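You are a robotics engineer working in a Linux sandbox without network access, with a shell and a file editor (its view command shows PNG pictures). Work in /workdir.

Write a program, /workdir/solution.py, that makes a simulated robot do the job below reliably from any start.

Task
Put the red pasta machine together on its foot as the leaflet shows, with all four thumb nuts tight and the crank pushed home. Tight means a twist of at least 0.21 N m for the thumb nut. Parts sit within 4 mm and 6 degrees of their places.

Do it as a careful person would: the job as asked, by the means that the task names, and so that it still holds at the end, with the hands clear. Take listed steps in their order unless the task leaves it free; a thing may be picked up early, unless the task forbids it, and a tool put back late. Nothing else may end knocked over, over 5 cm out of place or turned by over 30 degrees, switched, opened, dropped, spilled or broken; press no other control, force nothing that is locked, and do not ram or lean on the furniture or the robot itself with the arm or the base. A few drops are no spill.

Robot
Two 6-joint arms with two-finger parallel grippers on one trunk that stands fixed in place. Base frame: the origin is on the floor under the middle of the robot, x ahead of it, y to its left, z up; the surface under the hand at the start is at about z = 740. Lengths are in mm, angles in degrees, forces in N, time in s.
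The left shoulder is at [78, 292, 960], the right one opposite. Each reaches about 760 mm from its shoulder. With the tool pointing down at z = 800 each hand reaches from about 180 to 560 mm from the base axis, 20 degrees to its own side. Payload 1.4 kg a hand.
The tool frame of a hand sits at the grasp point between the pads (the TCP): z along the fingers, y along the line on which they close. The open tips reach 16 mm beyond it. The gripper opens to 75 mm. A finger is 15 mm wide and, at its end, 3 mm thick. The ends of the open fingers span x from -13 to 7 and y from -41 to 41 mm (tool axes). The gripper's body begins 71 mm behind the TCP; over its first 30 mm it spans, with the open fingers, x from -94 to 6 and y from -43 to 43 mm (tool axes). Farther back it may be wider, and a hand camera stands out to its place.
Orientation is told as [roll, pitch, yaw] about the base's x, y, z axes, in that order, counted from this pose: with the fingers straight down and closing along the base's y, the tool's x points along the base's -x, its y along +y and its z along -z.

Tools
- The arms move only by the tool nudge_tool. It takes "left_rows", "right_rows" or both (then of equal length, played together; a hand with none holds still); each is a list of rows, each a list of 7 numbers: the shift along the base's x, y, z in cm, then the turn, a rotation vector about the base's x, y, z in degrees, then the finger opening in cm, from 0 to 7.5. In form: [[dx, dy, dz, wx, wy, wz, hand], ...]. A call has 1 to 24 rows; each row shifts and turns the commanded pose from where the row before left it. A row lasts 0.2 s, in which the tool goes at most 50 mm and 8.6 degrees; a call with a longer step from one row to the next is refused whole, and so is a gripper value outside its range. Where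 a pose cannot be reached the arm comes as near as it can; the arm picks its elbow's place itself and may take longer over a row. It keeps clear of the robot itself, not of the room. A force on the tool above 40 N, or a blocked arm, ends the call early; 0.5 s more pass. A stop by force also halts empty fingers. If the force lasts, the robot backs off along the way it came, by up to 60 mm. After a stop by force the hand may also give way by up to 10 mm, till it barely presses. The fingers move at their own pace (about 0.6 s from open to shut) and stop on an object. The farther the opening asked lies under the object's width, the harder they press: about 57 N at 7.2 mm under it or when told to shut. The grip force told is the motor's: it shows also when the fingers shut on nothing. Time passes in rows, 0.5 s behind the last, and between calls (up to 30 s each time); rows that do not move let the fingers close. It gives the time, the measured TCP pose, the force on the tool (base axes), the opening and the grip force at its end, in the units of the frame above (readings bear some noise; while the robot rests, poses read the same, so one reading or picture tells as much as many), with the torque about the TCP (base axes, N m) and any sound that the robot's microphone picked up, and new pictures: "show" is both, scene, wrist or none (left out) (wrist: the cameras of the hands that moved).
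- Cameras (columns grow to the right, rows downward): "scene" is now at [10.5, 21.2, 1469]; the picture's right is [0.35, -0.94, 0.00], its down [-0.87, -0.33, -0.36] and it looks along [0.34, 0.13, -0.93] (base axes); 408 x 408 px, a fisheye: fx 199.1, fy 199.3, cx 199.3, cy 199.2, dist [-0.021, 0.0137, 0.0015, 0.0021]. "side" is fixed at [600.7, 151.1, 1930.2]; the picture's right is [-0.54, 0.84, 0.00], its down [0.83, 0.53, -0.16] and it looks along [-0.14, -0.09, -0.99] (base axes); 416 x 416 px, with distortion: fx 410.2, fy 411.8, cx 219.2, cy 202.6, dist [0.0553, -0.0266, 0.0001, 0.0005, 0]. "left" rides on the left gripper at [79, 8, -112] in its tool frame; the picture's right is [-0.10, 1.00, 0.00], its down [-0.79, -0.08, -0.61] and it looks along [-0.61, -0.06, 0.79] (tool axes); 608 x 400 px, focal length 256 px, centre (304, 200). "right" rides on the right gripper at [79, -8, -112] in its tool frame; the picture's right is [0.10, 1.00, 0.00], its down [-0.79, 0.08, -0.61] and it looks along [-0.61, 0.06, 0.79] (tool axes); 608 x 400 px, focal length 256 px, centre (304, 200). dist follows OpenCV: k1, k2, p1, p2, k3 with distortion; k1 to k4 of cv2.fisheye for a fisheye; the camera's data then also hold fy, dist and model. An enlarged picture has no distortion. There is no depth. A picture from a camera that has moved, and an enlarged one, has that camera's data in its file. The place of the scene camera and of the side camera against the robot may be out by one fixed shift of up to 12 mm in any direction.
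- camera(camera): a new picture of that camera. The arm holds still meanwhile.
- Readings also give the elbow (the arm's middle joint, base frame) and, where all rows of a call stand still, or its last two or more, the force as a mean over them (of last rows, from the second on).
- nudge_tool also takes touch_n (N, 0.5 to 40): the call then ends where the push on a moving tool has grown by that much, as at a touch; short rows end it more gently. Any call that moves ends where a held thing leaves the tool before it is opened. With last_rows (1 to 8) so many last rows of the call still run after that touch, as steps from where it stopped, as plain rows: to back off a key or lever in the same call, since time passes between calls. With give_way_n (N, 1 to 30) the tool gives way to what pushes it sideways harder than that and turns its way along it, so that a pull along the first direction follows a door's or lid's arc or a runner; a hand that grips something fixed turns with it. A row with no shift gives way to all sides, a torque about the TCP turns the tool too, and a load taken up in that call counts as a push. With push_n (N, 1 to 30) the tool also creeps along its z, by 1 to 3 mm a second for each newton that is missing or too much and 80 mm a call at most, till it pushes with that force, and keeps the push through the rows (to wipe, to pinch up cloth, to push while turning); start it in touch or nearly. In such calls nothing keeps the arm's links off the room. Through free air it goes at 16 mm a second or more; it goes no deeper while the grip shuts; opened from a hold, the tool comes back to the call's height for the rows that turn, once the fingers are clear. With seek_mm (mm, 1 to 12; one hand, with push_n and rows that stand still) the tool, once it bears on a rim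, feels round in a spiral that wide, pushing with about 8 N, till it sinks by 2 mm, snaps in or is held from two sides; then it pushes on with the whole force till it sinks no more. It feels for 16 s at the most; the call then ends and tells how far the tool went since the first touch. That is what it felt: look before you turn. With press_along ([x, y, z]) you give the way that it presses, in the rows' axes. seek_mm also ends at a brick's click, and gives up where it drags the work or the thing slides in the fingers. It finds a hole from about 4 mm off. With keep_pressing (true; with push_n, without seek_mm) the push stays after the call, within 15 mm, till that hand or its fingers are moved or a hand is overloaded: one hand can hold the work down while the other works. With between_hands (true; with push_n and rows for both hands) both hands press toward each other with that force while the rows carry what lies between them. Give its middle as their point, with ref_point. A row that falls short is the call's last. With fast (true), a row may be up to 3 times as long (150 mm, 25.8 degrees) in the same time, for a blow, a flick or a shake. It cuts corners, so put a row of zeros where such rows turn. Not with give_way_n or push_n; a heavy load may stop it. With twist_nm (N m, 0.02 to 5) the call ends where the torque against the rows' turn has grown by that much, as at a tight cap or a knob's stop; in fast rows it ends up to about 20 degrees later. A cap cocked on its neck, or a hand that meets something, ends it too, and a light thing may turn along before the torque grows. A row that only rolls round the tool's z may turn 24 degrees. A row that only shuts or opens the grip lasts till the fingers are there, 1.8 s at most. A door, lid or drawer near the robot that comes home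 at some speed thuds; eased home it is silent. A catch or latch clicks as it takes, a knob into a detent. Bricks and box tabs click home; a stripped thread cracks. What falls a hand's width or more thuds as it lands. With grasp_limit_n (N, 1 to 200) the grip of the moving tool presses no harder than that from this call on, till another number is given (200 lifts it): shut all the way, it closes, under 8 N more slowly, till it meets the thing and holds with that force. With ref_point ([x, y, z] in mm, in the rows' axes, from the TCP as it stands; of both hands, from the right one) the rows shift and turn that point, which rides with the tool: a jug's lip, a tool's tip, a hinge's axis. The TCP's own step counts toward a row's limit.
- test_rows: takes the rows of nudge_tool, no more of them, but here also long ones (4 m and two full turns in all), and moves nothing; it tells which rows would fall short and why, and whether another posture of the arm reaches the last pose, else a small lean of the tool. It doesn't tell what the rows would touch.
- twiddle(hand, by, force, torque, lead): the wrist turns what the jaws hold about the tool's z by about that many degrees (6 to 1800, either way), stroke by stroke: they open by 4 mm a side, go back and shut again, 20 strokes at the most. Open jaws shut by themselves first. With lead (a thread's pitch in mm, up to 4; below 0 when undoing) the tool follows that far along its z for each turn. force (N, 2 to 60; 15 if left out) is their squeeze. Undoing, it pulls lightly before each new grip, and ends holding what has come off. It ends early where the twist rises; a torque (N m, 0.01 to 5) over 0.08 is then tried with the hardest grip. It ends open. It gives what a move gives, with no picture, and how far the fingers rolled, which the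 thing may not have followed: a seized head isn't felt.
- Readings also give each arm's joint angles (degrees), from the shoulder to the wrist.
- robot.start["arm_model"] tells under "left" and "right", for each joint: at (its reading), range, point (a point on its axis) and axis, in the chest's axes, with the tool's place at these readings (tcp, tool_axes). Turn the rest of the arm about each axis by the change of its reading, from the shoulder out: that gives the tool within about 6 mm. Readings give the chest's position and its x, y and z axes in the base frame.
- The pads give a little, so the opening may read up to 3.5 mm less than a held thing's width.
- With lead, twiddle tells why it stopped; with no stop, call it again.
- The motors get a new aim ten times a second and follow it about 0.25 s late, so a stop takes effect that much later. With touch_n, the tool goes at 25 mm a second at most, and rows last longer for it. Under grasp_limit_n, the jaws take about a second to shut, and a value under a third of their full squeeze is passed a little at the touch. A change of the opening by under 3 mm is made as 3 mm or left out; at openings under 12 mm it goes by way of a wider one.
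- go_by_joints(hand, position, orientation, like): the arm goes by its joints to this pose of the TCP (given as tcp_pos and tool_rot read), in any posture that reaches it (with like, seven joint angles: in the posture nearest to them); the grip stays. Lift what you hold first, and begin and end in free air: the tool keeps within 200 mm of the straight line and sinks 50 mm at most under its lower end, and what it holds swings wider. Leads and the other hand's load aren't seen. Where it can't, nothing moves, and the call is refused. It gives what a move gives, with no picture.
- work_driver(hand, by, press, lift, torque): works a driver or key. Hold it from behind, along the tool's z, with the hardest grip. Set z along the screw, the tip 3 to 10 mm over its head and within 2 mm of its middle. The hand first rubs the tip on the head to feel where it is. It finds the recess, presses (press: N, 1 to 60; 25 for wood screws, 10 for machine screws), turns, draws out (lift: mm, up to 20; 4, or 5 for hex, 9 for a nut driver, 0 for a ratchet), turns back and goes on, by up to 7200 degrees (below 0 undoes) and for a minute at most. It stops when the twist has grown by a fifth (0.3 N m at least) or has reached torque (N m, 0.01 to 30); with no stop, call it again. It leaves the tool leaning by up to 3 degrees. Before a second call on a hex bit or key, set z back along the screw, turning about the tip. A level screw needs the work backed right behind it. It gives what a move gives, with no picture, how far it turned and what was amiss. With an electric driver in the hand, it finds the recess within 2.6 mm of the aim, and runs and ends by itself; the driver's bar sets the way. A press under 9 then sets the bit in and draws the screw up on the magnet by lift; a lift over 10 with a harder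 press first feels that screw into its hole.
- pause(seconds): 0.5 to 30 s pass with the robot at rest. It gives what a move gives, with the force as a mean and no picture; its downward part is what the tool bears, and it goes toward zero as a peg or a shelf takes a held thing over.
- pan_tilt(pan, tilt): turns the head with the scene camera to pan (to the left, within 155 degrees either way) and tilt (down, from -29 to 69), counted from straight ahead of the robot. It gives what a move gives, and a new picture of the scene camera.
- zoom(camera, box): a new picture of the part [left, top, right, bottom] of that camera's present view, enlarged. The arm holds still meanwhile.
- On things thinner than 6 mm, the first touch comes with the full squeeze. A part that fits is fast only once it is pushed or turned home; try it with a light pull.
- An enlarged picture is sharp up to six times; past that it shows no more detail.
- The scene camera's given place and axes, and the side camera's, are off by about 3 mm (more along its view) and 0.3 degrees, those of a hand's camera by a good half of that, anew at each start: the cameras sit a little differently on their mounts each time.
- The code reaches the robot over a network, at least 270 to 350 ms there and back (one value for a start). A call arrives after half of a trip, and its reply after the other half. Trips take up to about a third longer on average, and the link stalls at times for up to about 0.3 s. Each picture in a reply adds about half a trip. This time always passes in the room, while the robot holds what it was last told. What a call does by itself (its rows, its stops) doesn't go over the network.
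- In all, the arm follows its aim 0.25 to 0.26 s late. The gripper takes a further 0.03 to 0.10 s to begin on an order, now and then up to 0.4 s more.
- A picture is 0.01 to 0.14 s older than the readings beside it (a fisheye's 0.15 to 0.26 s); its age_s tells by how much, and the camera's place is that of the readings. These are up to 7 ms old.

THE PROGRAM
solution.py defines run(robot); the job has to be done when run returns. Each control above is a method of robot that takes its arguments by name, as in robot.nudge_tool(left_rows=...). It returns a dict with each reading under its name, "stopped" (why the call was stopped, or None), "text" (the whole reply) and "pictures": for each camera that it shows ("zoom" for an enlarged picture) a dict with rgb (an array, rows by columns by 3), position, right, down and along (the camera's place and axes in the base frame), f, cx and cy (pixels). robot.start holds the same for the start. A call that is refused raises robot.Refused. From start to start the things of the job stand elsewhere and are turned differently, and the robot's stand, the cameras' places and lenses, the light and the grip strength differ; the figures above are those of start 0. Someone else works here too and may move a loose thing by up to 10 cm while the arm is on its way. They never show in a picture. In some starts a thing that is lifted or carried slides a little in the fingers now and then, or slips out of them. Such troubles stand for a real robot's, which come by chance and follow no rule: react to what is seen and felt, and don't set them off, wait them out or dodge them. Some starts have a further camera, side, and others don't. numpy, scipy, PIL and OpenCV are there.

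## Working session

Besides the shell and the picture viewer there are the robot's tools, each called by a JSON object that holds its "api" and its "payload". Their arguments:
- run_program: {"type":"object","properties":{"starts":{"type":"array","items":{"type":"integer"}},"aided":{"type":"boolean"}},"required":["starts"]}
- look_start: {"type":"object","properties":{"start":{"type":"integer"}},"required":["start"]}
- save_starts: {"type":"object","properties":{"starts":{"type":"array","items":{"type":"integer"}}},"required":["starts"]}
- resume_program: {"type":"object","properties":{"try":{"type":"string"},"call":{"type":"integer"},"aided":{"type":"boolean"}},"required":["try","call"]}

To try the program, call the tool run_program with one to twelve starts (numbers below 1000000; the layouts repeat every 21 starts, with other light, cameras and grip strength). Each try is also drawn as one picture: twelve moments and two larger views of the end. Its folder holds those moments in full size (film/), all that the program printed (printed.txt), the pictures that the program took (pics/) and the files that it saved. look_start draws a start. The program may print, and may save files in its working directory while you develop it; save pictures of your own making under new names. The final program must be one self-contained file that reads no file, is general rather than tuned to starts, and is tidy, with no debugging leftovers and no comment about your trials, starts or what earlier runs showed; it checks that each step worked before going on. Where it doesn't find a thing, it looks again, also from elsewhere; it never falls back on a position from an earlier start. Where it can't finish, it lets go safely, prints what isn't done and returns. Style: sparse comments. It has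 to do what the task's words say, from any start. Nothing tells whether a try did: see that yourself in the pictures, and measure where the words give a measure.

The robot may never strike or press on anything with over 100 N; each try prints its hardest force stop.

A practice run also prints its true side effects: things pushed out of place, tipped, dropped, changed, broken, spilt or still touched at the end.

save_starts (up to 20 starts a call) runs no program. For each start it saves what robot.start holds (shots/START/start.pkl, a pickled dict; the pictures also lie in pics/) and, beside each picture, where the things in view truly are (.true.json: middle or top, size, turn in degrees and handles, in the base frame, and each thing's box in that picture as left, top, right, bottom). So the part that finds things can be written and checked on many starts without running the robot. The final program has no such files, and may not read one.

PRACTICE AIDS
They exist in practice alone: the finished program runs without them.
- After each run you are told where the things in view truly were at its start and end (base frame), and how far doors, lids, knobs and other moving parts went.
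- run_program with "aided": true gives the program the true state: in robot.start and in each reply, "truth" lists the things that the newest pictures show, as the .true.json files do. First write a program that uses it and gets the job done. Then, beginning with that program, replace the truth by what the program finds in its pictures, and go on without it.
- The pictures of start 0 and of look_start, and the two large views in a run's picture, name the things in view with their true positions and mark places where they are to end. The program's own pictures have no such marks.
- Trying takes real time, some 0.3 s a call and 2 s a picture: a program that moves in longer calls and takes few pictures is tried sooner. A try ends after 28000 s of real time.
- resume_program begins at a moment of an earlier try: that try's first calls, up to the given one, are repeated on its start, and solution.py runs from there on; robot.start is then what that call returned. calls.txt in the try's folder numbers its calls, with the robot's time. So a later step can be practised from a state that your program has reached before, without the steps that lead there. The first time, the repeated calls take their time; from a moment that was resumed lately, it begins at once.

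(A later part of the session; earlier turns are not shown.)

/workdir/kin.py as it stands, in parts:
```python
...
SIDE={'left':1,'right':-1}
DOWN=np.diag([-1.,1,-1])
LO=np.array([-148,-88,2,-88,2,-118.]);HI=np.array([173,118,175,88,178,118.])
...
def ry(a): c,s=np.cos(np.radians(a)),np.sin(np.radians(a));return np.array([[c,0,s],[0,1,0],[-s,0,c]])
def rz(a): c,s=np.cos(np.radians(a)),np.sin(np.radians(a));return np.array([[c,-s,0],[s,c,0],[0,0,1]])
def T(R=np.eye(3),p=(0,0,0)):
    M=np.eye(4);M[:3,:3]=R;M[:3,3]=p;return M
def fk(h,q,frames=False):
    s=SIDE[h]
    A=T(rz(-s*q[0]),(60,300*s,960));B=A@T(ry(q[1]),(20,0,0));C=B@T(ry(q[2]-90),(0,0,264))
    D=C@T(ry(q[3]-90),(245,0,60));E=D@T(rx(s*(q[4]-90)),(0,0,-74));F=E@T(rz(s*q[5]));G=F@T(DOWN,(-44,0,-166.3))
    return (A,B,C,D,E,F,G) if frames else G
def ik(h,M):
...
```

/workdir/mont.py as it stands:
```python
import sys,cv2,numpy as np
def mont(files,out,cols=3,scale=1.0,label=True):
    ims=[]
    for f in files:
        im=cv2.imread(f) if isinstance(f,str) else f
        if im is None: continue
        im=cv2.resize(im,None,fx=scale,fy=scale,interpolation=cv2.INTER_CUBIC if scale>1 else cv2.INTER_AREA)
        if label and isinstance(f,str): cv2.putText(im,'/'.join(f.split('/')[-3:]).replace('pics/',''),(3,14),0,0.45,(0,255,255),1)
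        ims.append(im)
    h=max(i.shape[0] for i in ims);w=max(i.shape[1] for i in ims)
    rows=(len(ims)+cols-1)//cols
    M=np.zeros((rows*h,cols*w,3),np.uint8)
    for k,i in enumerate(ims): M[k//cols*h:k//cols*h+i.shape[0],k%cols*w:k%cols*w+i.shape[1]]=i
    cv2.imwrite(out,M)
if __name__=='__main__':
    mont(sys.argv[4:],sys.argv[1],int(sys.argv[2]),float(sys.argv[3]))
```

```bash
cd /workdir; sed '/^if __name__/,$d' kin.py > base0.py; cat >> base0.py <<'E'
import time,pickle,cv2,os
np.set_printoptions(precision=1,suppress=True,linewidth=160)
def pose(r,h): return T(Ro.from_euler('xyz',r[h+'_tool_rot'],degrees=True).as_matrix()@DOWN,r[h+'_tcp_pos'])
def rv(R): return np.degrees(Ro.from_matrix(R).as_rotvec())
class Arm:
    def __init__(s,robot,h):
        s.robot=robot;s.h=h;s.cmd=pose(robot.start,h);s.now=s.cmd.copy();s.w=robot.start[h+'_gripper_width']/10;s.r=robot.start
    def go(s,M,w=None,step=35,ang=7,extra=0,**k):
        if w is not None: s.w=w
        s.w=min(s.w,7.5)
        d=M[:3,3]-s.cmd[:3,3];a=rv(M[:3,:3]@s.cmd[:3,:3].T)
        n=int(max(1,np.ceil(np.linalg.norm(d)/step),np.ceil(np.linalg.norm(a)/ang)))
        rows=[[*(d/10/n),*(a/n),s.w]]*n+[[0,0,0,0,0,0,s.w]]*extra
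        for i in range(0,len(rows),24):
            s.r=s.robot.nudge_tool(**{s.h+'_rows':[list(map(float,x)) for x in rows[i:i+24]]},**k)
        s.cmd=M.copy();s.now=pose(s.r,s.h)
        print(s.h,'t',s.r['time_s'],'cmd',M[:3,3],'err',s.now[:3,3]-M[:3,3],rv(s.now[:3,:3]@M[:3,:3].T),'F',s.r[s.h+'_contact_force'],'stopped',s.r['stopped'])
        return s.r
def fish(c,P):
    v=np.array([c['right'],c['down'],c['along']])@(np.array(P)-c['position'])
    r=np.hypot(v[0],v[1])+1e-9
    if c.get('model')=='fisheye':
        t=np.arctan2(r,v[2]);k=c['dist'];t=t*(1+k[0]*t**2+k[1]*t**4+k[2]*t**6+k[3]*t**8)
        return np.array([c['cx']+c['f']*t*v[0]/r,c['cy']+c['fy']*t*v[1]/r])
    return np.array([c['cx']+c['f']*v[0]/v[2],c['cy']+c['f']*v[1]/v[2]])
E
cat base0.py > solution.py; cat >> solution.py <<'E'
def run(robot):
    t0=time.time()
    print(os.getcwd(),os.listdir('.'),os.cpu_count(),t0)
    L=Arm(robot,'left');R=Arm(robot,'right')
    L.go(T(rz(45)@DOWN,(170,480,1030)));R.go(T(rz(-45)@DOWN,(170,-480,1030)))
    print(R.r['text'])
    print('real',time.time()-t0)
    for pan,tilt in((0,55),):
        c=robot.pan_tilt(pan=pan,tilt=tilt)['pictures']['scene']
        print('real',time.time()-t0)
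        for P,hw in (((500,400,740),65),((500,0,740),65),((500,-400,740),65),((500,0,790),34)):
            u,v=fish(c,P)
            robot.zoom(camera='scene',box=[int(u-hw),int(v-hw),int(u-hw)+2*hw,int(v-hw)+2*hw])
            print('real',time.time()-t0)
E
```

```text
(no output)
```

{"api": "run_program", "payload": {"starts": [0,1,2,3,4,5]}}

```text
start 0: the program ran to its end; ended at 9 s after 7 calls; force stops 0; side effects: none; picture: runs/004_start0/film.png
truly, at the start (base frame, mm): dial side frame middle [530.0, 374.0, 771.0], turned 106.0 degrees; crank side frame middle [599.0, -124.0, 771.0], turned -90.0 degrees; dough chute middle [318.0, 35.0, 758.0], turned 91.0 degrees; scraper middle [477.0, -108.0, 755.0], turned 89.0 degrees; steel roller middle [350.0, -161.0, 760.0], turned -91.0 degrees; yoke middle [501.0, 477.0, 760.0], turned 2.0 degrees; scraper middle [628.0, -379.0, 747.0], turned -163.0 degrees; steel roller middle [403.0, -162.0, 760.0], turned -91.0 degrees; yoke middle [295.0, 255.0, 760.0], turned -1.0 degrees; brass bearing middle [573.0, 527.0, 755.0], turned -40.0 degrees; brass bearing middle [434.0, 491.0, 755.0], turned -103.0 degrees; brass bearing middle [325.0, 382.0, 755.0], turned 50.0 degrees; brass bearing middle [508.0, 282.0, 755.0], turned -43.0 degrees; hopper middle [387.0, 239.0, 758.0], turned -110.0 degrees; crank middle [406.0, -336.0, 750.0], turned -108.0 degrees; thumb nut middle [632.0, 75.0, 748.0], turned -105.0 degrees
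truly, at the end (base frame, mm): dial side frame middle [530.0, 374.0, 771.0], turned 106.0 degrees; crank side frame middle [599.0, -124.0, 771.0], turned -90.0 degrees; dough chute middle [318.0, 35.0, 758.0], turned 91.0 degrees; scraper middle [477.0, -108.0, 755.0], turned 89.0 degrees; steel roller middle [350.0, -161.0, 760.0], turned -91.0 degrees; yoke middle [501.0, 477.0, 760.0], turned 2.0 degrees; scraper middle [628.0, -379.0, 747.0], turned -163.0 degrees; steel roller middle [403.0, -162.0, 760.0], turned -91.0 degrees; yoke middle [295.0, 255.0, 760.0], turned -1.0 degrees; brass bearing middle [573.0, 527.0, 755.0], turned -40.0 degrees; brass bearing middle [434.0, 491.0, 755.0], turned -103.0 degrees; brass bearing middle [325.0, 382.0, 755.0], turned 50.0 degrees; brass bearing middle [508.0, 282.0, 755.0], turned -43.0 degrees; hopper middle [387.0, 239.0, 758.0], turned -110.0 degrees; crank middle [406.0, -336.0, 750.0], turned -108.0 degrees; thumb nut middle [632.0, 75.0, 748.0], turned -105.0 degrees
/workdir/runs/004_start0 ['.link', 'solution.py', 'printed.txt', 'pics'] 2 1798246807.531574
left t 2.5 cmd [ 170.  480. 1030.] err [-0.3 -3.5 -1.9] [0.2 0.1 0.9] F [-1.3, -2.5, -1.6] stopped None
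right t 5.3 cmd [ 170. -480. 1030.] err [ 3.4 -1.6 -6.2] [-0.  -0.1 -1.2] F [0.3, 0.1, -1.2] stopped None
time_s: 5.3
left_tcp_pos: [169.7, 477.3, 1028.7]
left_tool_rot: [0.2, -0.3, 45.4]
left_contact_force: [-0.8, -1.8, -2.8]
left_wrist_torque: [0.03, 0.03, 0.07]
left_gripper_width: 74.9
left_grip_force: 0.1
left_joint angles: [-55.9, -3.9, 0.0, 97.1, 86.4, 90.2, -10.5]
left_elbow: [61.0, 301.9, 1223.2]
right_tcp_pos: [173.4, -481.6, 1023.8]
right_tool_rot: [0.1, -0.1, -46.2]
right_contact_force: [0.3, 0.1, -1.2]
right_wrist_torque: [-0.05, -0.03, -0.07]
right_gripper_width: 74.9
right_grip_force: 0.1
right_joint angles: [-56.1, -2.7, 0.0, 97.2, 85.4, 89.9, -9.8]
right_elbow: [63.9, -305.9, 1223.9]
right joints allow a turn about the tool's z of: [100.0, -70.0]
chest position: [0.0, 0.2, 960.1]
chest axes: [[1.0, 0.0, 0.0], [0.0, 1.0, 0.0], [0.0, 0.0, 1.0]]
head pan, tilt: [20.5, 68.8]
real 4.6666529178619385
real 7.254512310028076
real 8.359788179397583
real 9.462474346160889
real 10.39682912826538
real 11.41870665550232

start 1: the program ran to its end; ended at 9 s after 7 calls; force stops 0; side effects: panel door leaf is still touched; picture: runs/004_start1/film.png
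truly, at the start (base frame, mm): dial side frame middle [535.0, 146.0, 771.0], turned 53.0 degrees; crank side frame middle [673.0, -126.0, 771.0], turned 91.0 degrees; dough chute middle [353.0, 65.0, 758.0], turned -5.0 degrees; scraper middle [420.0, -238.0, 755.0], turned -97.0 degrees; steel roller middle [300.0, -356.0, 758.0], turned 89.0 degrees; yoke middle [529.0, 265.0, 760.0], turned 98.0 degrees; scraper middle [490.0, -287.0, 753.0], turned -62.0 degrees; steel roller middle [373.0, -232.0, 760.0], turned -97.0 degrees; yoke middle [552.0, 345.0, 760.0], turned -66.0 degrees; brass bearing middle [375.0, 414.0, 755.0], turned -71.0 degrees; brass bearing middle [530.0, 468.0, 755.0], turned -51.0 degrees; brass bearing middle [315.0, 162.0, 755.0], turned -176.0 degrees; brass bearing middle [470.0, 420.0, 755.0], turned -119.0 degrees; hopper middle [373.0, 273.0, 758.0], turned -87.0 degrees; crank middle [431.0, -453.0, 750.0], turned -95.0 degrees; thumb nut middle [542.0, -163.0, 748.0], turned 79.0 degrees
truly, at the end (base frame, mm): dial side frame middle [535.0, 146.0, 771.0], turned 53.0 degrees; crank side frame middle [673.0, -126.0, 771.0], turned 91.0 degrees; dough chute middle [353.0, 65.0, 758.0], turned -5.0 degrees; scraper middle [420.0, -238.0, 755.0], turned -97.0 degrees; steel roller middle [300.0, -356.0, 758.0], turned 89.0 degrees; yoke middle [529.0, 265.0, 760.0], turned 98.0 degrees; scraper middle [490.0, -287.0, 753.0], turned -62.0 degrees; steel roller middle [373.0, -232.0, 760.0], turned -97.0 degrees; yoke middle [552.0, 345.0, 760.0], turned -66.0 degrees; brass bearing middle [375.0, 414.0, 755.0], turned -71.0 degrees; brass bearing middle [530.0, 468.0, 755.0], turned -51.0 degrees; brass bearing middle [315.0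, 162.0, 755.0], turned -176.0 degrees; brass bearing middle [470.0, 420.0, 755.0], turned -119.0 degrees; hopper middle [373.0, 273.0, 758.0], turned -87.0 degrees; crank middle [431.0, -453.0, 750.0], turned -95.0 degrees; thumb nut middle [542.0, -163.0, 748.0], turned 79.0 degrees
/workdir/runs/004_start1 ['.link', 'solution.py', 'printed.txt', 'pics'] 2 1798246834.238078
left t 3.3 cmd [ 170.  480. 1030.] err [ -2.7 -15.5  -2.5] [-0.6  0.9 -0.2] F [-0.4, 0.1, 0.0] stopped stopped in row 11 (left hand): the arm was blocked; the commanded pose is now the measured one
right t 5.5 cmd [ 170. -480. 1030.] err [ 6.6 -5.9 -0.2] [-0.5 -0.4  1.6] F [1.5, -2.2, 1.5] stopped None
time_s: 5.5
left_tcp_pos: [167.5, 464.3, 1027.5]
left_tool_rot: [0.2, 1.1, 44.8]
left_contact_force: [0.7, 0.0, 0.5]
left_wrist_torque: [-0.02, 0.02, -0.07]
left_gripper_width: 74.9
left_grip_force: 0.0
left_joint angles: [-54.4, -5.3, 0.0, 99.0, 87.4, 90.4, -9.6]
left_elbow: [57.0, 296.1, 1222.9]
right_tcp_pos: [176.6, -485.9, 1029.8]
right_tool_rot: [-0.1, -0.6, -43.4]
right_contact_force: [1.5, -2.2, 1.5]
right_wrist_torque: [-0.02, -0.02, 0.02]
right_gripper_width: 74.9
right_grip_force: 0.0
right_joint angles: [-55.4, -1.8, 0.0, 94.9, 86.2, 90.0, -12.0]
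right_elbow: [67.0, -310.0, 1224.0]
right joints allow a turn about the tool's z of: [90.0, -70.0]
chest position: [0.0, 0.1, 960.1]
chest axes: [[1.0, 0.0, 0.0], [0.0, 1.0, 0.0], [0.0, 0.0, 1.0]]
head pan, tilt: [-20.7, 53.1]
stops so far: 1
real 4.1766252517700195
real 7.02463173866272
real 8.225183725357056
real 9.254279613494873
real 10.130202293395996
real 11.12800407409668

start 2: the program ran to its end; ended at 9 s after 7 calls; force stops 0; side effects: none; picture: runs/004_start2/film.png
truly, at the start (base frame, mm): dial side frame middle [504.0, 65.0, 771.0], turned -137.0 degrees; crank side frame middle [683.0, -541.0, 771.0], turned 62.0 degrees; dough chute middle [369.0, -78.0, 758.0], turned -103.0 degrees; scraper middle [736.0, -225.0, 747.0], turned -144.0 degrees; steel roller middle [318.0, -445.0, 760.0], turned -74.0 degrees; yoke middle [566.0, 344.0, 760.0], turned 61.0 degrees; scraper middle [476.0, -209.0, 747.0], turned -180.0 degrees; steel roller middle [388.0, -350.0, 760.0], turned -90.0 degrees; yoke middle [402.0, 430.0, 760.0], turned -86.0 degrees; brass bearing middle [594.0, 95.0, 755.0], turned 95.0 degrees; brass bearing middle [442.0, 263.0, 755.0], turned -93.0 degrees; brass bearing middle [571.0, 278.0, 755.0], turned -98.0 degrees; brass bearing middle [417.0, 42.0, 755.0], turned -128.0 degrees; hopper middle [328.0, 132.0, 758.0], turned 77.0 degrees; crank middle [515.0, -572.0, 750.0], turned -56.0 degrees; thumb nut middle [593.0, -395.0, 748.0], turned 173.0 degrees
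truly, at the end (base frame, mm): dial side frame middle [504.0, 65.0, 771.0], turned -137.0 degrees; crank side frame middle [683.0, -541.0, 771.0], turned 62.0 degrees; dough chute middle [369.0, -78.0, 758.0], turned -103.0 degrees; scraper middle [736.0, -225.0, 747.0], turned -144.0 degrees; steel roller middle [318.0, -445.0, 760.0], turned -74.0 degrees; yoke middle [566.0, 344.0, 760.0], turned 61.0 degrees; scraper middle [476.0, -209.0, 747.0], turned -180.0 degrees; steel roller middle [388.0, -350.0, 760.0], turned -90.0 degrees; yoke middle [402.0, 430.0, 760.0], turned -86.0 degrees; brass bearing middle [594.0, 95.0, 755.0], turned 95.0 degrees; brass bearing middle [442.0, 263.0, 755.0], turned -93.0 degrees; brass bearing middle [571.0, 278.0, 755.0], turned -98.0 degrees; brass bearing middle [417.0, 42.0, 755.0], turned -128.0 degrees; hopper middle [328.0, 132.0, 758.0], turned 77.0 degrees; crank middle [515.0, -572.0, 750.0], turned -56.0 degrees; thumb nut middle [593.0, -395.0, 748.0], turned 173.0 degrees
/workdir/runs/004_start2 ['.link', 'solution.py', 'printed.txt', 'pics'] 2 1798246810.2847576
left t 2.1 cmd [ 170.  480. 1030.] err [  53.4 -199.9   -3.8] [ -0.5  -1.4 -22.1] F [1.7, 0.0, 0.7] stopped None
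right t 4.8 cmd [ 170. -480. 1030.] err [ 0.9  4.4 -1.2] [ 0.1 -0.4 -1.1] F [0.3, 2.0, -2.4] stopped None
time_s: 4.8
left_tcp_pos: [223.0, 280.4, 1025.9]
left_tool_rot: [-1.1, -0.9, 22.5]
left_contact_force: [2.5, -0.5, 1.8]
left_wrist_torque: [-0.02, -0.03, 0.04]
left_gripper_width: 75.0
left_grip_force: 0.1
left_joint angles: [0.2, -15.1, 0.0, 106.9, 86.9, 89.3, 22.8]
left_elbow: [11.0, 299.9, 1214.8]
right_tcp_pos: [170.9, -475.6, 1028.8]
right_tool_rot: [0.3, -0.2, -46.1]
right_contact_force: [0.3, 2.0, -2.4]
right_wrist_torque: [0.03, -0.08, -0.06]
right_gripper_width: 75.0
right_grip_force: 0.1
right_joint angles: [-55.9, -3.8, 0.0, 97.1, 86.6, 89.7, -9.8]
right_elbow: [60.8, -302.0, 1222.7]
right joints allow a turn about the tool's z of: [100.0, -70.0]
chest position: [-0.1, 0.1, 959.8]
chest axes: [[1.0, 0.0, 0.0], [0.0, 1.0, 0.0], [0.0, 0.0, 1.0]]
head pan, tilt: [6.3, 49.2]
real 4.216700792312622
real 6.207147836685181
real 7.557355642318726
real 8.645347356796265
real 9.841776609420776
real 11.011025190353394

start 3: the program ran to its end; ended at 9 s after 7 calls; force stops 0; side effects: none; picture: runs/004_start3/film.png
truly, at the start (base frame, mm): dial side frame middle [543.0, 158.0, 771.0], turned 131.0 degrees; crank side frame middle [755.0, -211.0, 771.0], turned 85.0 degrees; dough chute middle [344.0, 31.0, 758.0], turned -124.0 degrees; scraper middle [349.0, -119.0, 747.0], turned 16.0 degrees; steel roller middle [331.0, -258.0, 760.0], turned -90.0 degrees; yoke middle [343.0, 313.0, 760.0], turned 5.0 degrees; scraper middle [488.0, -494.0, 747.0], turned 9.0 degrees; steel roller middle [384.0, -257.0, 760.0], turned -90.0 degrees; yoke middle [511.0, 283.0, 760.0], turned 158.0 degrees; brass bearing middle [311.0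, 432.0, 755.0], turned -37.0 degrees; brass bearing middle [716.0, 472.0, 755.0], turned -127.0 degrees; brass bearing middle [498.0, 527.0, 755.0], turned -49.0 degrees; brass bearing middle [534.0, 458.0, 755.0], turned -87.0 degrees; hopper middle [425.0, 281.0, 758.0], turned -90.0 degrees; crank middle [435.0, -418.0, 750.0], turned -86.0 degrees; thumb nut middle [647.0, -50.0, 748.0], turned 56.0 degrees
truly, at the end (base frame, mm): dial side frame middle [543.0, 158.0, 771.0], turned 131.0 degrees; crank side frame middle [755.0, -211.0, 771.0], turned 85.0 degrees; dough chute middle [344.0, 31.0, 758.0], turned -124.0 degrees; scraper middle [349.0, -119.0, 747.0], turned 16.0 degrees; steel roller middle [331.0, -258.0, 760.0], turned -90.0 degrees; yoke middle [343.0, 313.0, 760.0], turned 5.0 degrees; scraper middle [488.0, -494.0, 747.0], turned 9.0 degrees; steel roller middle [384.0, -257.0, 760.0], turned -90.0 degrees; yoke middle [511.0, 283.0, 760.0], turned 158.0 degrees; brass bearing middle [311.0, 432.0, 755.0], turned -37.0 degrees; brass bearing middle [716.0, 472.0, 755.0], turned -127.0 degrees; brass bearing middle [498.0, 527.0, 755.0], turned -49.0 degrees; brass bearing middle [534.0, 458.0, 755.0], turned -87.0 degrees; hopper middle [425.0, 281.0, 758.0], turned -90.0 degrees; crank middle [435.0, -418.0, 750.0], turned -86.0 degrees; thumb nut middle [647.0, -50.0, 748.0], turned 56.0 degrees
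/workdir/runs/004_start3 ['.link', 'solution.py', 'printed.txt', 'pics'] 2 1798246811.0165753
left t 2.4 cmd [ 170.  480. 1030.] err [26.5 -9.6 -3. ] [ -0.3   0.7 -11. ] F [-0.9, -1.2, -1.2] stopped stopped in row 7 (left hand): the arm was blocked; the commanded pose is now the measured one
right t 4.6 cmd [ 170. -480. 1030.] err [ 4.4 -7.9 -1.6] [-1.1  0.3  1.6] F [1.9, -1.1, 1.3] stopped None
time_s: 4.6
left_tcp_pos: [196.9, 470.6, 1026.9]
left_tool_rot: [0.2, 0.6, 33.9]
left_contact_force: [-1.2, -0.8, -1.0]
left_wrist_torque: [-0.04, 0.07, 0.03]
left_gripper_width: 74.9
left_grip_force: 0.0
left_joint angles: [-48.2, -1.1, 0.0, 95.1, 86.5, 90.3, -14.3]
left_elbow: [70.0, 311.0, 1223.9]
right_tcp_pos: [174.4, -487.9, 1028.4]
right_tool_rot: [-1.0, -0.6, -43.4]
right_contact_force: [1.9, -1.1, 1.3]
right_wrist_torque: [-0.06, 0.01, 0.01]
right_gripper_width: 74.9
right_grip_force: 0.1
right_joint angles: [-55.6, -1.9, 0.0, 95.3, 85.8, 90.8, -12.1]
right_elbow: [66.0, -309.0, 1223.9]
right joints allow a turn about the tool's z of: [110.0, -80.0]
chest position: [-0.1, 0.0, 960.2]
chest axes: [[1.0, 0.0, 0.0], [0.0, 1.0, 0.0], [0.0, 0.0, 1.0]]
head pan, tilt: [-19.8, 68.8]
stops so far: 1
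real 4.54508113861084
real 6.939135551452637
real 8.291521549224854
real 9.596312284469604
real 10.862454414367676
real 12.049935817718506

start 4: the program ran to its end; ended at 10 s after 7 calls; force stops 0; side effects: panel door leaf is still touched; picture: runs/004_start4/film.png
truly, at the start (base frame, mm): dial side frame middle [459.0, 165.0, 771.0], turned -177.0 degrees; crank side frame middle [563.0, -275.0, 771.0], turned -98.0 degrees; dough chute middle [349.0, 84.0, 758.0], turned 70.0 degrees; scraper middle [588.0, -173.0, 747.0], turned -29.0 degrees; steel roller middle [281.0, -128.0, 752.0], turned 92.0 degrees; yoke middle [465.0, 520.0, 760.0], turned 101.0 degrees; scraper middle [566.0, -415.0, 747.0], turned 6.0 degrees; steel roller middle [388.0, -250.0, 760.0], turned -90.0 degrees; yoke middle [561.0, 145.0, 760.0], turned 73.0 degrees; brass bearing middle [608.0, 325.0, 755.0], turned -67.0 degrees; brass bearing middle [479.0, 434.0, 755.0], turned -173.0 degrees; brass bearing middle [498.0, 265.0, 755.0], turned -33.0 degrees; brass bearing middle [531.0, 404.0, 755.0], turned 25.0 degrees; hopper middle [367.0, 366.0, 758.0], turned -83.0 degrees; crank middle [366.0, -426.0, 750.0], turned -77.0 degrees; thumb nut middle [571.0, -352.0, 748.0], turned 6.0 degrees
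truly, at the end (base frame, mm): dial side frame middle [459.0, 165.0, 771.0], turned -177.0 degrees; crank side frame middle [563.0, -275.0, 771.0], turned -98.0 degrees; dough chute middle [349.0, 84.0, 758.0], turned 70.0 degrees; scraper middle [588.0, -173.0, 747.0], turned -29.0 degrees; steel roller middle [281.0, -128.0, 752.0], turned 92.0 degrees; yoke middle [465.0, 520.0, 760.0], turned 101.0 degrees; scraper middle [566.0, -415.0, 747.0], turned 6.0 degrees; steel roller middle [388.0, -250.0, 760.0], turned -90.0 degrees; yoke middle [561.0, 145.0, 760.0], turned 73.0 degrees; brass bearing middle [608.0, 325.0, 755.0], turned -67.0 degrees; brass bearing middle [479.0, 434.0, 755.0], turned -173.0 degrees; brass bearing middle [498.0, 265.0, 755.0], turned -33.0 degrees; brass bearing middle [531.0, 404.0, 755.0], turned 25.0 degrees; hopper middle [367.0, 366.0, 758.0], turned -83.0 degrees; crank middle [366.0, -426.0, 750.0], turned -77.0 degrees; thumb nut middle [571.0, -352.0, 748.0], turned 6.0 degrees
/workdir/runs/004_start4 ['.link', 'solution.py', 'printed.txt', 'pics'] 2 1798246834.2338765
left t 3.1 cmd [ 170.  480. 1030.] err [-0.7 -4.8 -1.8] [0.3 0.3 1.2] F [0.9, -0.8, -0.7] stopped stopped in row 10 (left hand): the arm was blocked; the commanded pose is now the measured one
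right t 6.0 cmd [ 170. -480. 1030.] err [ 4.1 -5.1 -8.6] [-0.6  1.1 -1.1] F [0.1, 0.2, -1.9] stopped None
time_s: 6.0
left_tcp_pos: [169.3, 475.2, 1028.3]
left_tool_rot: [0.5, 0.0, 46.2]
left_contact_force: [0.1, -0.6, -0.7]
left_wrist_torque: [0.02, -0.02, -0.01]
left_gripper_width: 75.0
left_grip_force: 0.2
left_joint angles: [-55.7, -4.0, 0.0, 97.5, 86.5, 90.5, -9.5]
left_elbow: [60.9, 301.0, 1223.0]
right_tcp_pos: [174.1, -485.1, 1021.4]
right_tool_rot: [-1.2, 0.4, -46.1]
right_contact_force: [0.1, 0.2, -1.9]
right_wrist_torque: [-0.04, -0.04, -0.02]
right_gripper_width: 75.0
right_grip_force: 0.1
right_joint angles: [-55.5, -1.7, 0.0, 97.0, 85.0, 91.2, -9.4]
right_elbow: [66.9, -310.0, 1224.2]
right joints allow a turn about the tool's z of: [110.0, -80.0]
chest position: [0.1, 0.1, 959.9]
chest axes: [[1.0, 0.0, 0.0], [0.0, 1.0, 0.0], [0.0, 0.0, 1.0]]
head pan, tilt: [-11.1, 50.3]
stops so far: 1
real 4.813340663909912
real 7.58554482460022
real 8.732653379440308
real 9.838707685470581
real 10.77027940750122
real 11.756739616394043

start 5: the program ran to its end; ended at 9 s after 7 calls; force stops 0; side effects: none; picture: runs/004_start5/film.png
truly, at the start (base frame, mm): dial side frame middle [720.0, -44.0, 771.0], turned -121.0 degrees; crank side frame middle [542.0, -499.0, 771.0], turned 4.0 degrees; dough chute middle [350.0, -2.0, 758.0], turned 14.0 degrees; scraper middle [746.0, -167.0, 747.0], turned -48.0 degrees; steel roller middle [305.0, -204.0, 752.0], turned -95.0 degrees; yoke middle [520.0, 216.0, 760.0], turned -25.0 degrees; scraper middle [537.0, -195.0, 754.0], turned 159.0 degrees; steel roller middle [411.0, -232.0, 760.0], turned -96.0 degrees; yoke middle [337.0, 187.0, 760.0], turned 173.0 degrees; brass bearing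 middle [504.0, 499.0, 755.0], turned 14.0 degrees; brass bearing middle [585.0, 117.0, 755.0], turned -174.0 degrees; brass bearing middle [578.0, 320.0, 755.0], turned 129.0 degrees; brass bearing middle [432.0, 326.0, 755.0], turned -100.0 degrees; hopper middle [417.0, 199.0, 758.0], turned 79.0 degrees; crank middle [451.0, -425.0, 750.0], turned -103.0 degrees; thumb nut middle [695.0, -319.0, 748.0], turned -46.0 degrees
truly, at the end (base frame, mm): dial side frame middle [720.0, -44.0, 771.0], turned -121.0 degrees; crank side frame middle [542.0, -499.0, 771.0], turned 4.0 degrees; dough chute middle [350.0, -2.0, 758.0], turned 14.0 degrees; scraper middle [746.0, -167.0, 747.0], turned -48.0 degrees; steel roller middle [305.0, -204.0, 752.0], turned -95.0 degrees; yoke middle [520.0, 216.0, 760.0], turned -25.0 degrees; scraper middle [537.0, -195.0, 754.0], turned 159.0 degrees; steel roller middle [411.0, -232.0, 760.0], turned -96.0 degrees; yoke middle [337.0, 187.0, 760.0], turned 173.0 degrees; brass bearing middle [504.0, 499.0, 755.0], turned 14.0 degrees; brass bearing middle [585.0, 117.0, 755.0], turned -174.0 degrees; brass bearing middle [578.0, 320.0, 755.0], turned 129.0 degrees; brass bearing middle [432.0, 326.0, 755.0], turned -100.0 degrees; hopper middle [417.0, 199.0, 758.0], turned 79.0 degrees; crank middle [451.0, -425.0, 750.0], turned -103.0 degrees; thumb nut middle [695.0, -319.0, 748.0], turned -46.0 degrees
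/workdir/runs/004_start5 ['.link', 'solution.py', 'printed.txt', 'pics'] 2 1798246808.4548273
left t 2.1 cmd [ 170.  480. 1030.] err [-1.7  1.8 -0.2] [ 0.1  0.6 -1.3] F [0.1, 2.1, 1.8] stopped None
right t 5.0 cmd [ 170. -480. 1030.] err [ 1.5  2.2 -0.6] [-0.5 -0.2 -1.3] F [-0.7, 2.6, -2.7] stopped None
time_s: 5.0
left_tcp_pos: [168.5, 481.4, 1029.6]
left_tool_rot: [0.5, 0.4, 44.0]
left_contact_force: [1.2, 1.2, 1.1]
left_wrist_torque: [-0.02, 0.03, -0.03]
left_gripper_width: 75.0
left_grip_force: 0.0
left_joint angles: [-56.2, -2.7, 0.0, 96.1, 87.0, 90.6, -12.2]
left_elbow: [63.7, 306.0, 1224.1]
right_tcp_pos: [171.5, -477.8, 1029.4]
right_tool_rot: [-0.2, -0.5, -46.3]
right_contact_force: [-0.7, 2.6, -2.7]
right_wrist_torque: [0.01, -0.05, -0.07]
right_gripper_width: 75.0
right_grip_force: 0.0
right_joint angles: [-55.8, -3.7, 0.0, 96.8, 86.4, 90.1, -9.6]
right_elbow: [62.1, -302.0, 1223.0]
right joints allow a turn about the tool's z of: [90.0, -60.0]
chest position: [-0.2, 0.0, 960.2]
chest axes: [[1.0, 0.0, 0.0], [0.0, 1.0, 0.0], [0.0, 0.0, 1.0]]
head pan, tilt: [-0.2, 62.1]
real 4.78633189201355
real 7.353487968444824
real 8.751747846603394
real 9.819255352020264
real 10.831478834152222
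real 12.039180517196655
```

```bash
cd /workdir; ls runs; for f in runs/*start[0-5]/printed.txt; do grep -v '^left_\|^right_\|^chest' $f; done
```

```text
003_start20
004_start0
004_start1
004_start2
004_start3
004_start4
004_start5
/workdir/runs/004_start0 ['.link', 'solution.py', 'printed.txt', 'pics'] 2 1798246807.531574
left t 2.5 cmd [ 170.  480. 1030.] err [-0.3 -3.5 -1.9] [0.2 0.1 0.9] F [-1.3, -2.5, -1.6] stopped None
right t 5.3 cmd [ 170. -480. 1030.] err [ 3.4 -1.6 -6.2] [-0.  -0.1 -1.2] F [0.3, 0.1, -1.2] stopped None
time_s: 5.3
right joints allow a turn about the tool's z of: [100.0, -70.0]
head pan, tilt: [20.5, 68.8]
real 4.6666529178619385
real 7.254512310028076
real 8.359788179397583
real 9.462474346160889
real 10.39682912826538
real 11.41870665550232
/workdir/runs/004_start1 ['.link', 'solution.py', 'printed.txt', 'pics'] 2 1798246834.238078
left t 3.3 cmd [ 170.  480. 1030.] err [ -2.7 -15.5  -2.5] [-0.6  0.9 -0.2] F [-0.4, 0.1, 0.0] stopped stopped in row 11 (left hand): the arm was blocked; the commanded pose is now the measured one
right t 5.5 cmd [ 170. -480. 1030.] err [ 6.6 -5.9 -0.2] [-0.5 -0.4  1.6] F [1.5, -2.2, 1.5] stopped None
time_s: 5.5
right joints allow a turn about the tool's z of: [90.0, -70.0]
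head pan, tilt: [-20.7, 53.1]
stops so far: 1
real 4.1766252517700195
real 7.02463173866272
real 8.225183725357056
real 9.254279613494873
real 10.130202293395996
real 11.12800407409668
/workdir/runs/004_start2 ['.link', 'solution.py', 'printed.txt', 'pics'] 2 1798246810.2847576
left t 2.1 cmd [ 170.  480. 1030.] err [  53.4 -199.9   -3.8] [ -0.5  -1.4 -22.1] F [1.7, 0.0, 0.7] stopped None
right t 4.8 cmd [ 170. -480. 1030.] err [ 0.9  4.4 -1.2] [ 0.1 -0.4 -1.1] F [0.3, 2.0, -2.4] stopped None
time_s: 4.8
right joints allow a turn about the tool's z of: [100.0, -70.0]
head pan, tilt: [6.3, 49.2]
real 4.216700792312622
real 6.207147836685181
real 7.557355642318726
real 8.645347356796265
real 9.841776609420776
real 11.011025190353394
/workdir/runs/004_start3 ['.link', 'solution.py', 'printed.txt', 'pics'] 2 1798246811.0165753
left t 2.4 cmd [ 170.  480. 1030.] err [26.5 -9.6 -3. ] [ -0.3   0.7 -11. ] F [-0.9, -1.2, -1.2] stopped stopped in row 7 (left hand): the arm was blocked; the commanded pose is now the measured one
right t 4.6 cmd [ 170. -480. 1030.] err [ 4.4 -7.9 -1.6] [-1.1  0.3  1.6] F [1.9, -1.1, 1.3] stopped None
time_s: 4.6
right joints allow a turn about the tool's z of: [110.0, -80.0]
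head pan, tilt: [-19.8, 68.8]
stops so far: 1
real 4.54508113861084
real 6.939135551452637
real 8.291521549224854
real 9.596312284469604
real 10.862454414367676
real 12.049935817718506
/workdir/runs/004_start4 ['.link', 'solution.py', 'printed.txt', 'pics'] 2 1798246834.2338765
left t 3.1 cmd [ 170.  480. 1030.] err [-0.7 -4.8 -1.8] [0.3 0.3 1.2] F [0.9, -0.8, -0.7] stopped stopped in row 10 (left hand): the arm was blocked; the commanded pose is now the measured one
right t 6.0 cmd [ 170. -480. 1030.] err [ 4.1 -5.1 -8.6] [-0.6  1.1 -1.1] F [0.1, 0.2, -1.9] stopped None
time_s: 6.0
right joints allow a turn about the tool's z of: [110.0, -80.0]
head pan, tilt: [-11.1, 50.3]
stops so far: 1
real 4.813340663909912
real 7.58554482460022
real 8.732653379440308
real 9.838707685470581
real 10.77027940750122
real 11.756739616394043
/workdir/runs/004_start5 ['.link', 'solution.py', 'printed.txt', 'pics'] 2 1798246808.4548273
left t 2.1 cmd [ 170.  480. 1030.] err [-1.7  1.8 -0.2] [ 0.1  0.6 -1.3] F [0.1, 2.1, 1.8] stopped None
right t 5.0 cmd [ 170. -480. 1030.] err [ 1.5  2.2 -0.6] [-0.5 -0.2 -1.3] F [-0.7, 2.6, -2.7] stopped None
time_s: 5.0
right joints allow a turn about the tool's z of: [90.0, -60.0]
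head pan, tilt: [-0.2, 62.1]
real 4.78633189201355
real 7.353487968444824
real 8.751747846603394
real 9.819255352020264
real 10.831478834152222
real 12.039180517196655
```

```bash
cd /workdir; ls runs/004_start1/pics; python3 mont.py v/a.png 5 1 runs/004_start{0,1,3,4}/pics/00[3-7]*.png
```

```text
000_left.json
000_left.png
000_right.json
000_right.png
000_scene.json
000_scene.png
000_side.json
000_side.png
004_scene.json
004_scene.png
005_zoom.json
005_zoom.png
006_zoom.json
006_zoom.png
007_zoom.json
007_zoom.png
008_zoom.json
008_zoom.png
```

View /workdir/v/a.png

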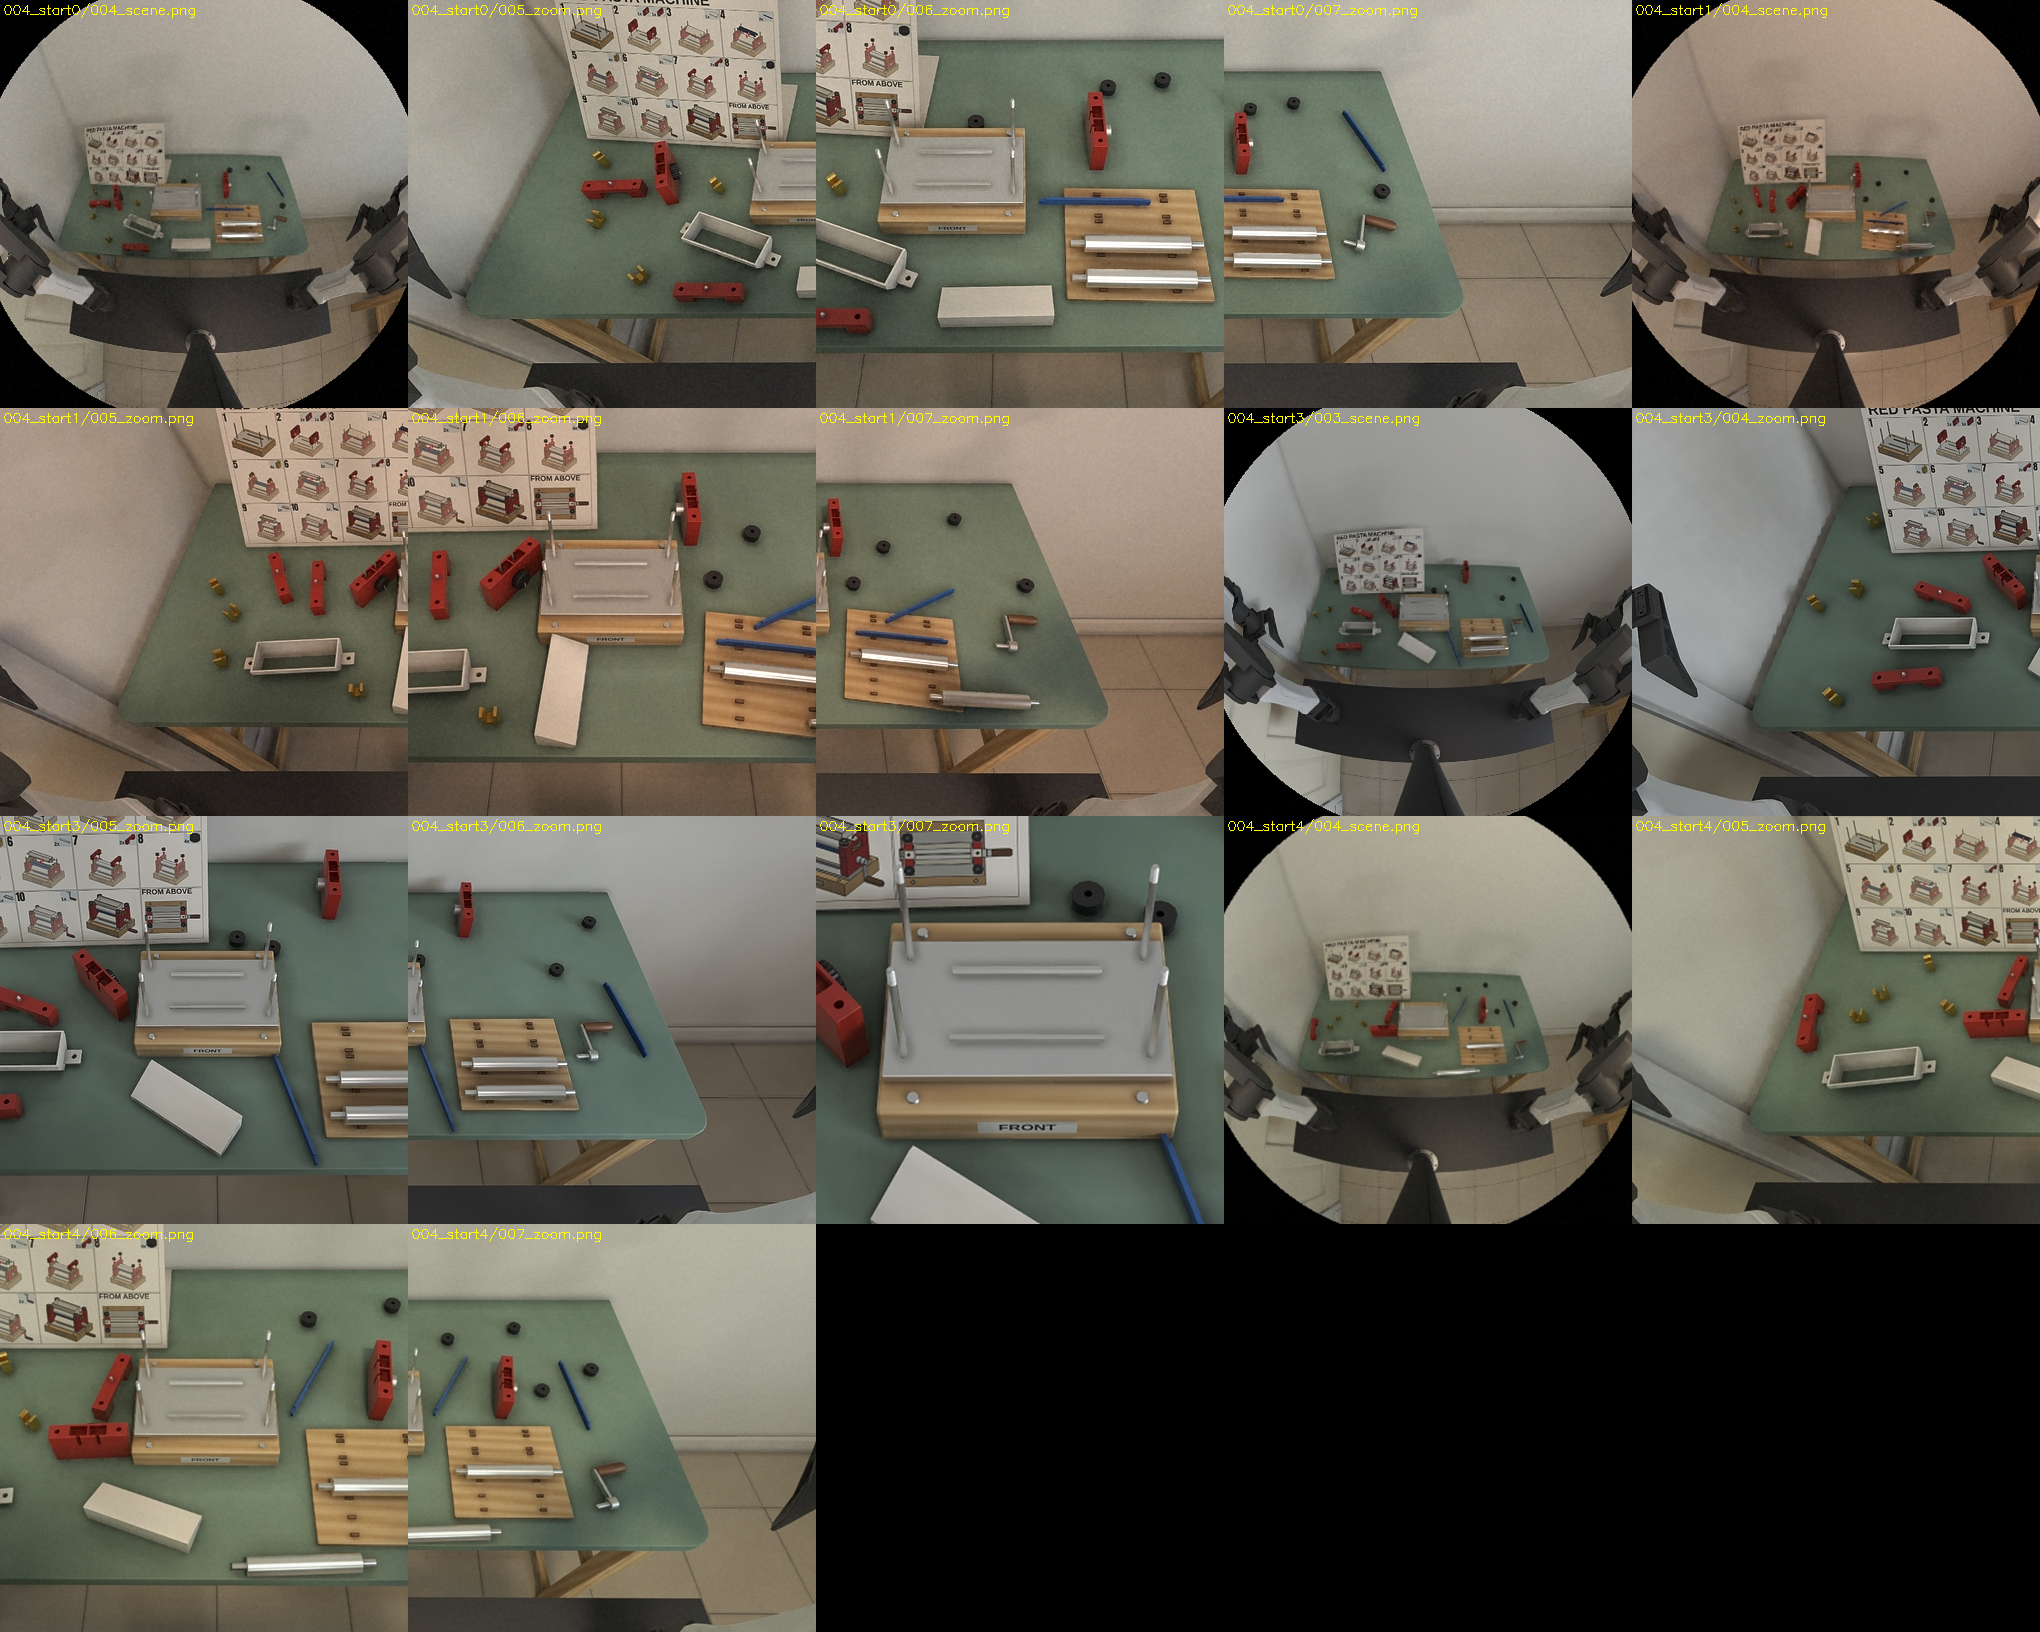

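```bash
cd /workdir; cat > base1.py <<'E'
import time,pickle,cv2,os
np.set_printoptions(precision=1,suppress=True,linewidth=160)
LOG=open('log.txt','w')
def log(*a): print(*a,file=LOG,flush=True)
def pose(r,h): return T(Ro.from_euler('xyz',r[h+'_tool_rot'],degrees=True).as_matrix()@DOWN,r[h+'_tcp_pos'])
def rv(R): return np.degrees(Ro.from_matrix(R).as_rotvec())
def ok(q,m=2): return q is not None and (q>LO+m).all() and (q<HI-m).all() and q[2]>28
class Arm:
    def __init__(s,robot,h):
        s.robot=robot;s.h=h;s.cmd=pose(robot.start,h);s.now=s.cmd.copy();s.w=robot.start[h+'_gripper_width']/10;s.r=robot.start
    def q(s): return ik(s.h,s.now)
    def play(s,poses,extra=0,**k):
        s.w=min(s.w,7.5);rows=[];c=s.cmd
        for M in poses:
            rows.append([*((M[:3,3]-c[:3,3])/10),*rv(M[:3,:3]@c[:3,:3].T),s.w]);c=M
        rows+=[[0,0,0,0,0,0,s.w]]*extra
        for i in range(0,len(rows),24):
            s.r=s.robot.nudge_tool(**{s.h+'_rows':[list(map(float,x)) for x in rows[i:i+24]]},**k)
            if s.r['stopped']: break
        s.cmd=c.copy();s.now=pose(s.r,s.h)
        log(s.h,'t',s.r['time_s'],'cmd',c[:3,3],'err',s.now[:3,3]-c[:3,3],'dq',(s.q()-ik(s.h,c)).round(2).tolist(),'F',s.r[s.h+'_contact_force'],'stopped',s.r['stopped'])
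        if s.r['stopped']: s.cmd=s.now.copy()
        return s.r
    def go(s,M,w=None,step=35,ang=7,**k):
        if w is not None: s.w=w
        d=M[:3,3]-s.cmd[:3,3];a=rv(M[:3,:3]@s.cmd[:3,:3].T)
        n=int(max(1,np.ceil(np.linalg.norm(d)/step),np.ceil(np.linalg.norm(a)/ang)))
        return s.play([T(Ro.from_rotvec(np.radians(a)*i/n).as_matrix()@s.cmd[:3,:3],s.cmd[:3,3]+d*i/n) for i in range(1,n+1)],**k)
    def goj(s,q1,step=40,ang=7.5,**k):
        q0=ik(s.h,s.cmd);n=1
        while True:
            P=[fk(s.h,q0+(q1-q0)*i/n) for i in range(n+1)]
            if all(np.linalg.norm(a[:3,3]-b[:3,3])<step and np.linalg.norm(rv(a[:3,:3]@b[:3,:3].T))<ang for a,b in zip(P,P[1:])): break
            n+=1
        return s.play(P[1:],**k)
def fish(c,P):
    v=np.array([c['right'],c['down'],c['along']])@(np.array(P)-c['position'])
    r=np.hypot(v[0],v[1])+1e-9
    if c.get('model')=='fisheye':
        t=np.arctan2(r,v[2]);k=c['dist'];t=t*(1+k[0]*t**2+k[1]*t**4+k[2]*t**6+k[3]*t**8)
        return np.array([c['cx']+c['f']*t*v[0]/r,c['cy']+c['fy']*t*v[1]/r])
    return np.array([c['cx']+c['f']*v[0]/v[2],c['cy']+c['f']*v[1]/v[2]])
PARK={'left':np.array([-10,-25,112,84,90,0.]),'right':np.array([-10,-25,112,84,90,0.])}
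def savepic(name,p,**k):
    cv2.imwrite(name+'.png',p['rgb'][:,:,::-1]);pickle.dump({**{a:b for a,b in p.items() if a!='rgb'},**k},open(name+'.pkl','wb'))
E
sed '/^if __name__/,$d' kin.py > base0.py; cat base0.py base1.py > solution.py; cat >> solution.py <<'E'
def blob(p,guess):
    return guess
def run(robot):
    A={h:Arm(robot,h) for h in SIDE}
    for h in SIDE: A[h].goj(PARK[h])
    c=robot.pan_tilt(pan=0,tilt=55)
    tr=c['truth'];log(tr)
    seen=set()
    things=[dict(name='foot',centre=[500,0,790],size=[230])]+tr
    for t in things:
        P=np.array(t['centre'],float)
        if t['name'] in seen or abs(P[1])>440: continue
        seen.add(t['name']);h='left' if P[1]>0 else 'right';a=A[h]
        az=np.degrees(np.arctan2(P[1]-300*SIDE[h],P[0]-60))
        size=max(t['size'])
        for k,(dy,tilt) in enumerate(((0,-10),(65,10),(-65,10),(0,30))):
            best=None
            for tl in range(tilt,tilt+40,5):
                R=rz(az)@ry(-tl)@rz(dy)@DOWN
                d=np.array([-np.sin(np.radians(14)),0,np.cos(np.radians(14))])
                dist=290 if t['name']!='foot' else 320
                while True:
                    p=P-R@d*dist-R@[79,8*SIDE[h],-112]
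                    if p[2]>915: break
                    dist+=10
                q=ik(h,T(R,p))
                if ok(q) and p[1]<440 and (p[0]<560 or p[1]<0): best=q;break
            if best is None: continue
            a.goj(best,extra=2)
            pic=robot.camera(camera=h)['pictures'][h]
            n=t['name'].replace(' ','_')+str(k)
            savepic(n+'_full',pic,q=a.q(),t=t)
            u,v=fish(pic,P);hw=max(62,min(160,256*size/dist*0.5*1.5+25));hh=hw*400/608
            u=np.clip(u,hw,608-hw);v=np.clip(v,hh,400-hh)
            z=robot.zoom(camera=h,box=[float(u-hw),float(v-hh),float(u+hw),float(v+hh)])['pictures']['zoom']
            savepic(n,z,q=a.q(),t=t)
        a.goj(PARK[h])
E
python3 -c "
from kin import *
for h in SIDE: print([f[:3,3].round() for f in fk(h,[-10,-25,112,84,90,0.],True)])"
```

```text
[array([ 60., 300., 960.]), array([ 80., 303., 960.]), array([ -30.,  284., 1199.]), array([ 208.,  326., 1272.]), array([ 219.,  328., 1199.]), array([ 219.,  328., 1199.]), array([ 202.,  325., 1028.])]
[array([  60., -300.,  960.]), array([  80., -303.,  960.]), array([ -30., -284., 1199.]), array([ 208., -326., 1272.]), array([ 219., -328., 1199.]), array([ 219., -328., 1199.]), array([ 202., -325., 1028.])]
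```

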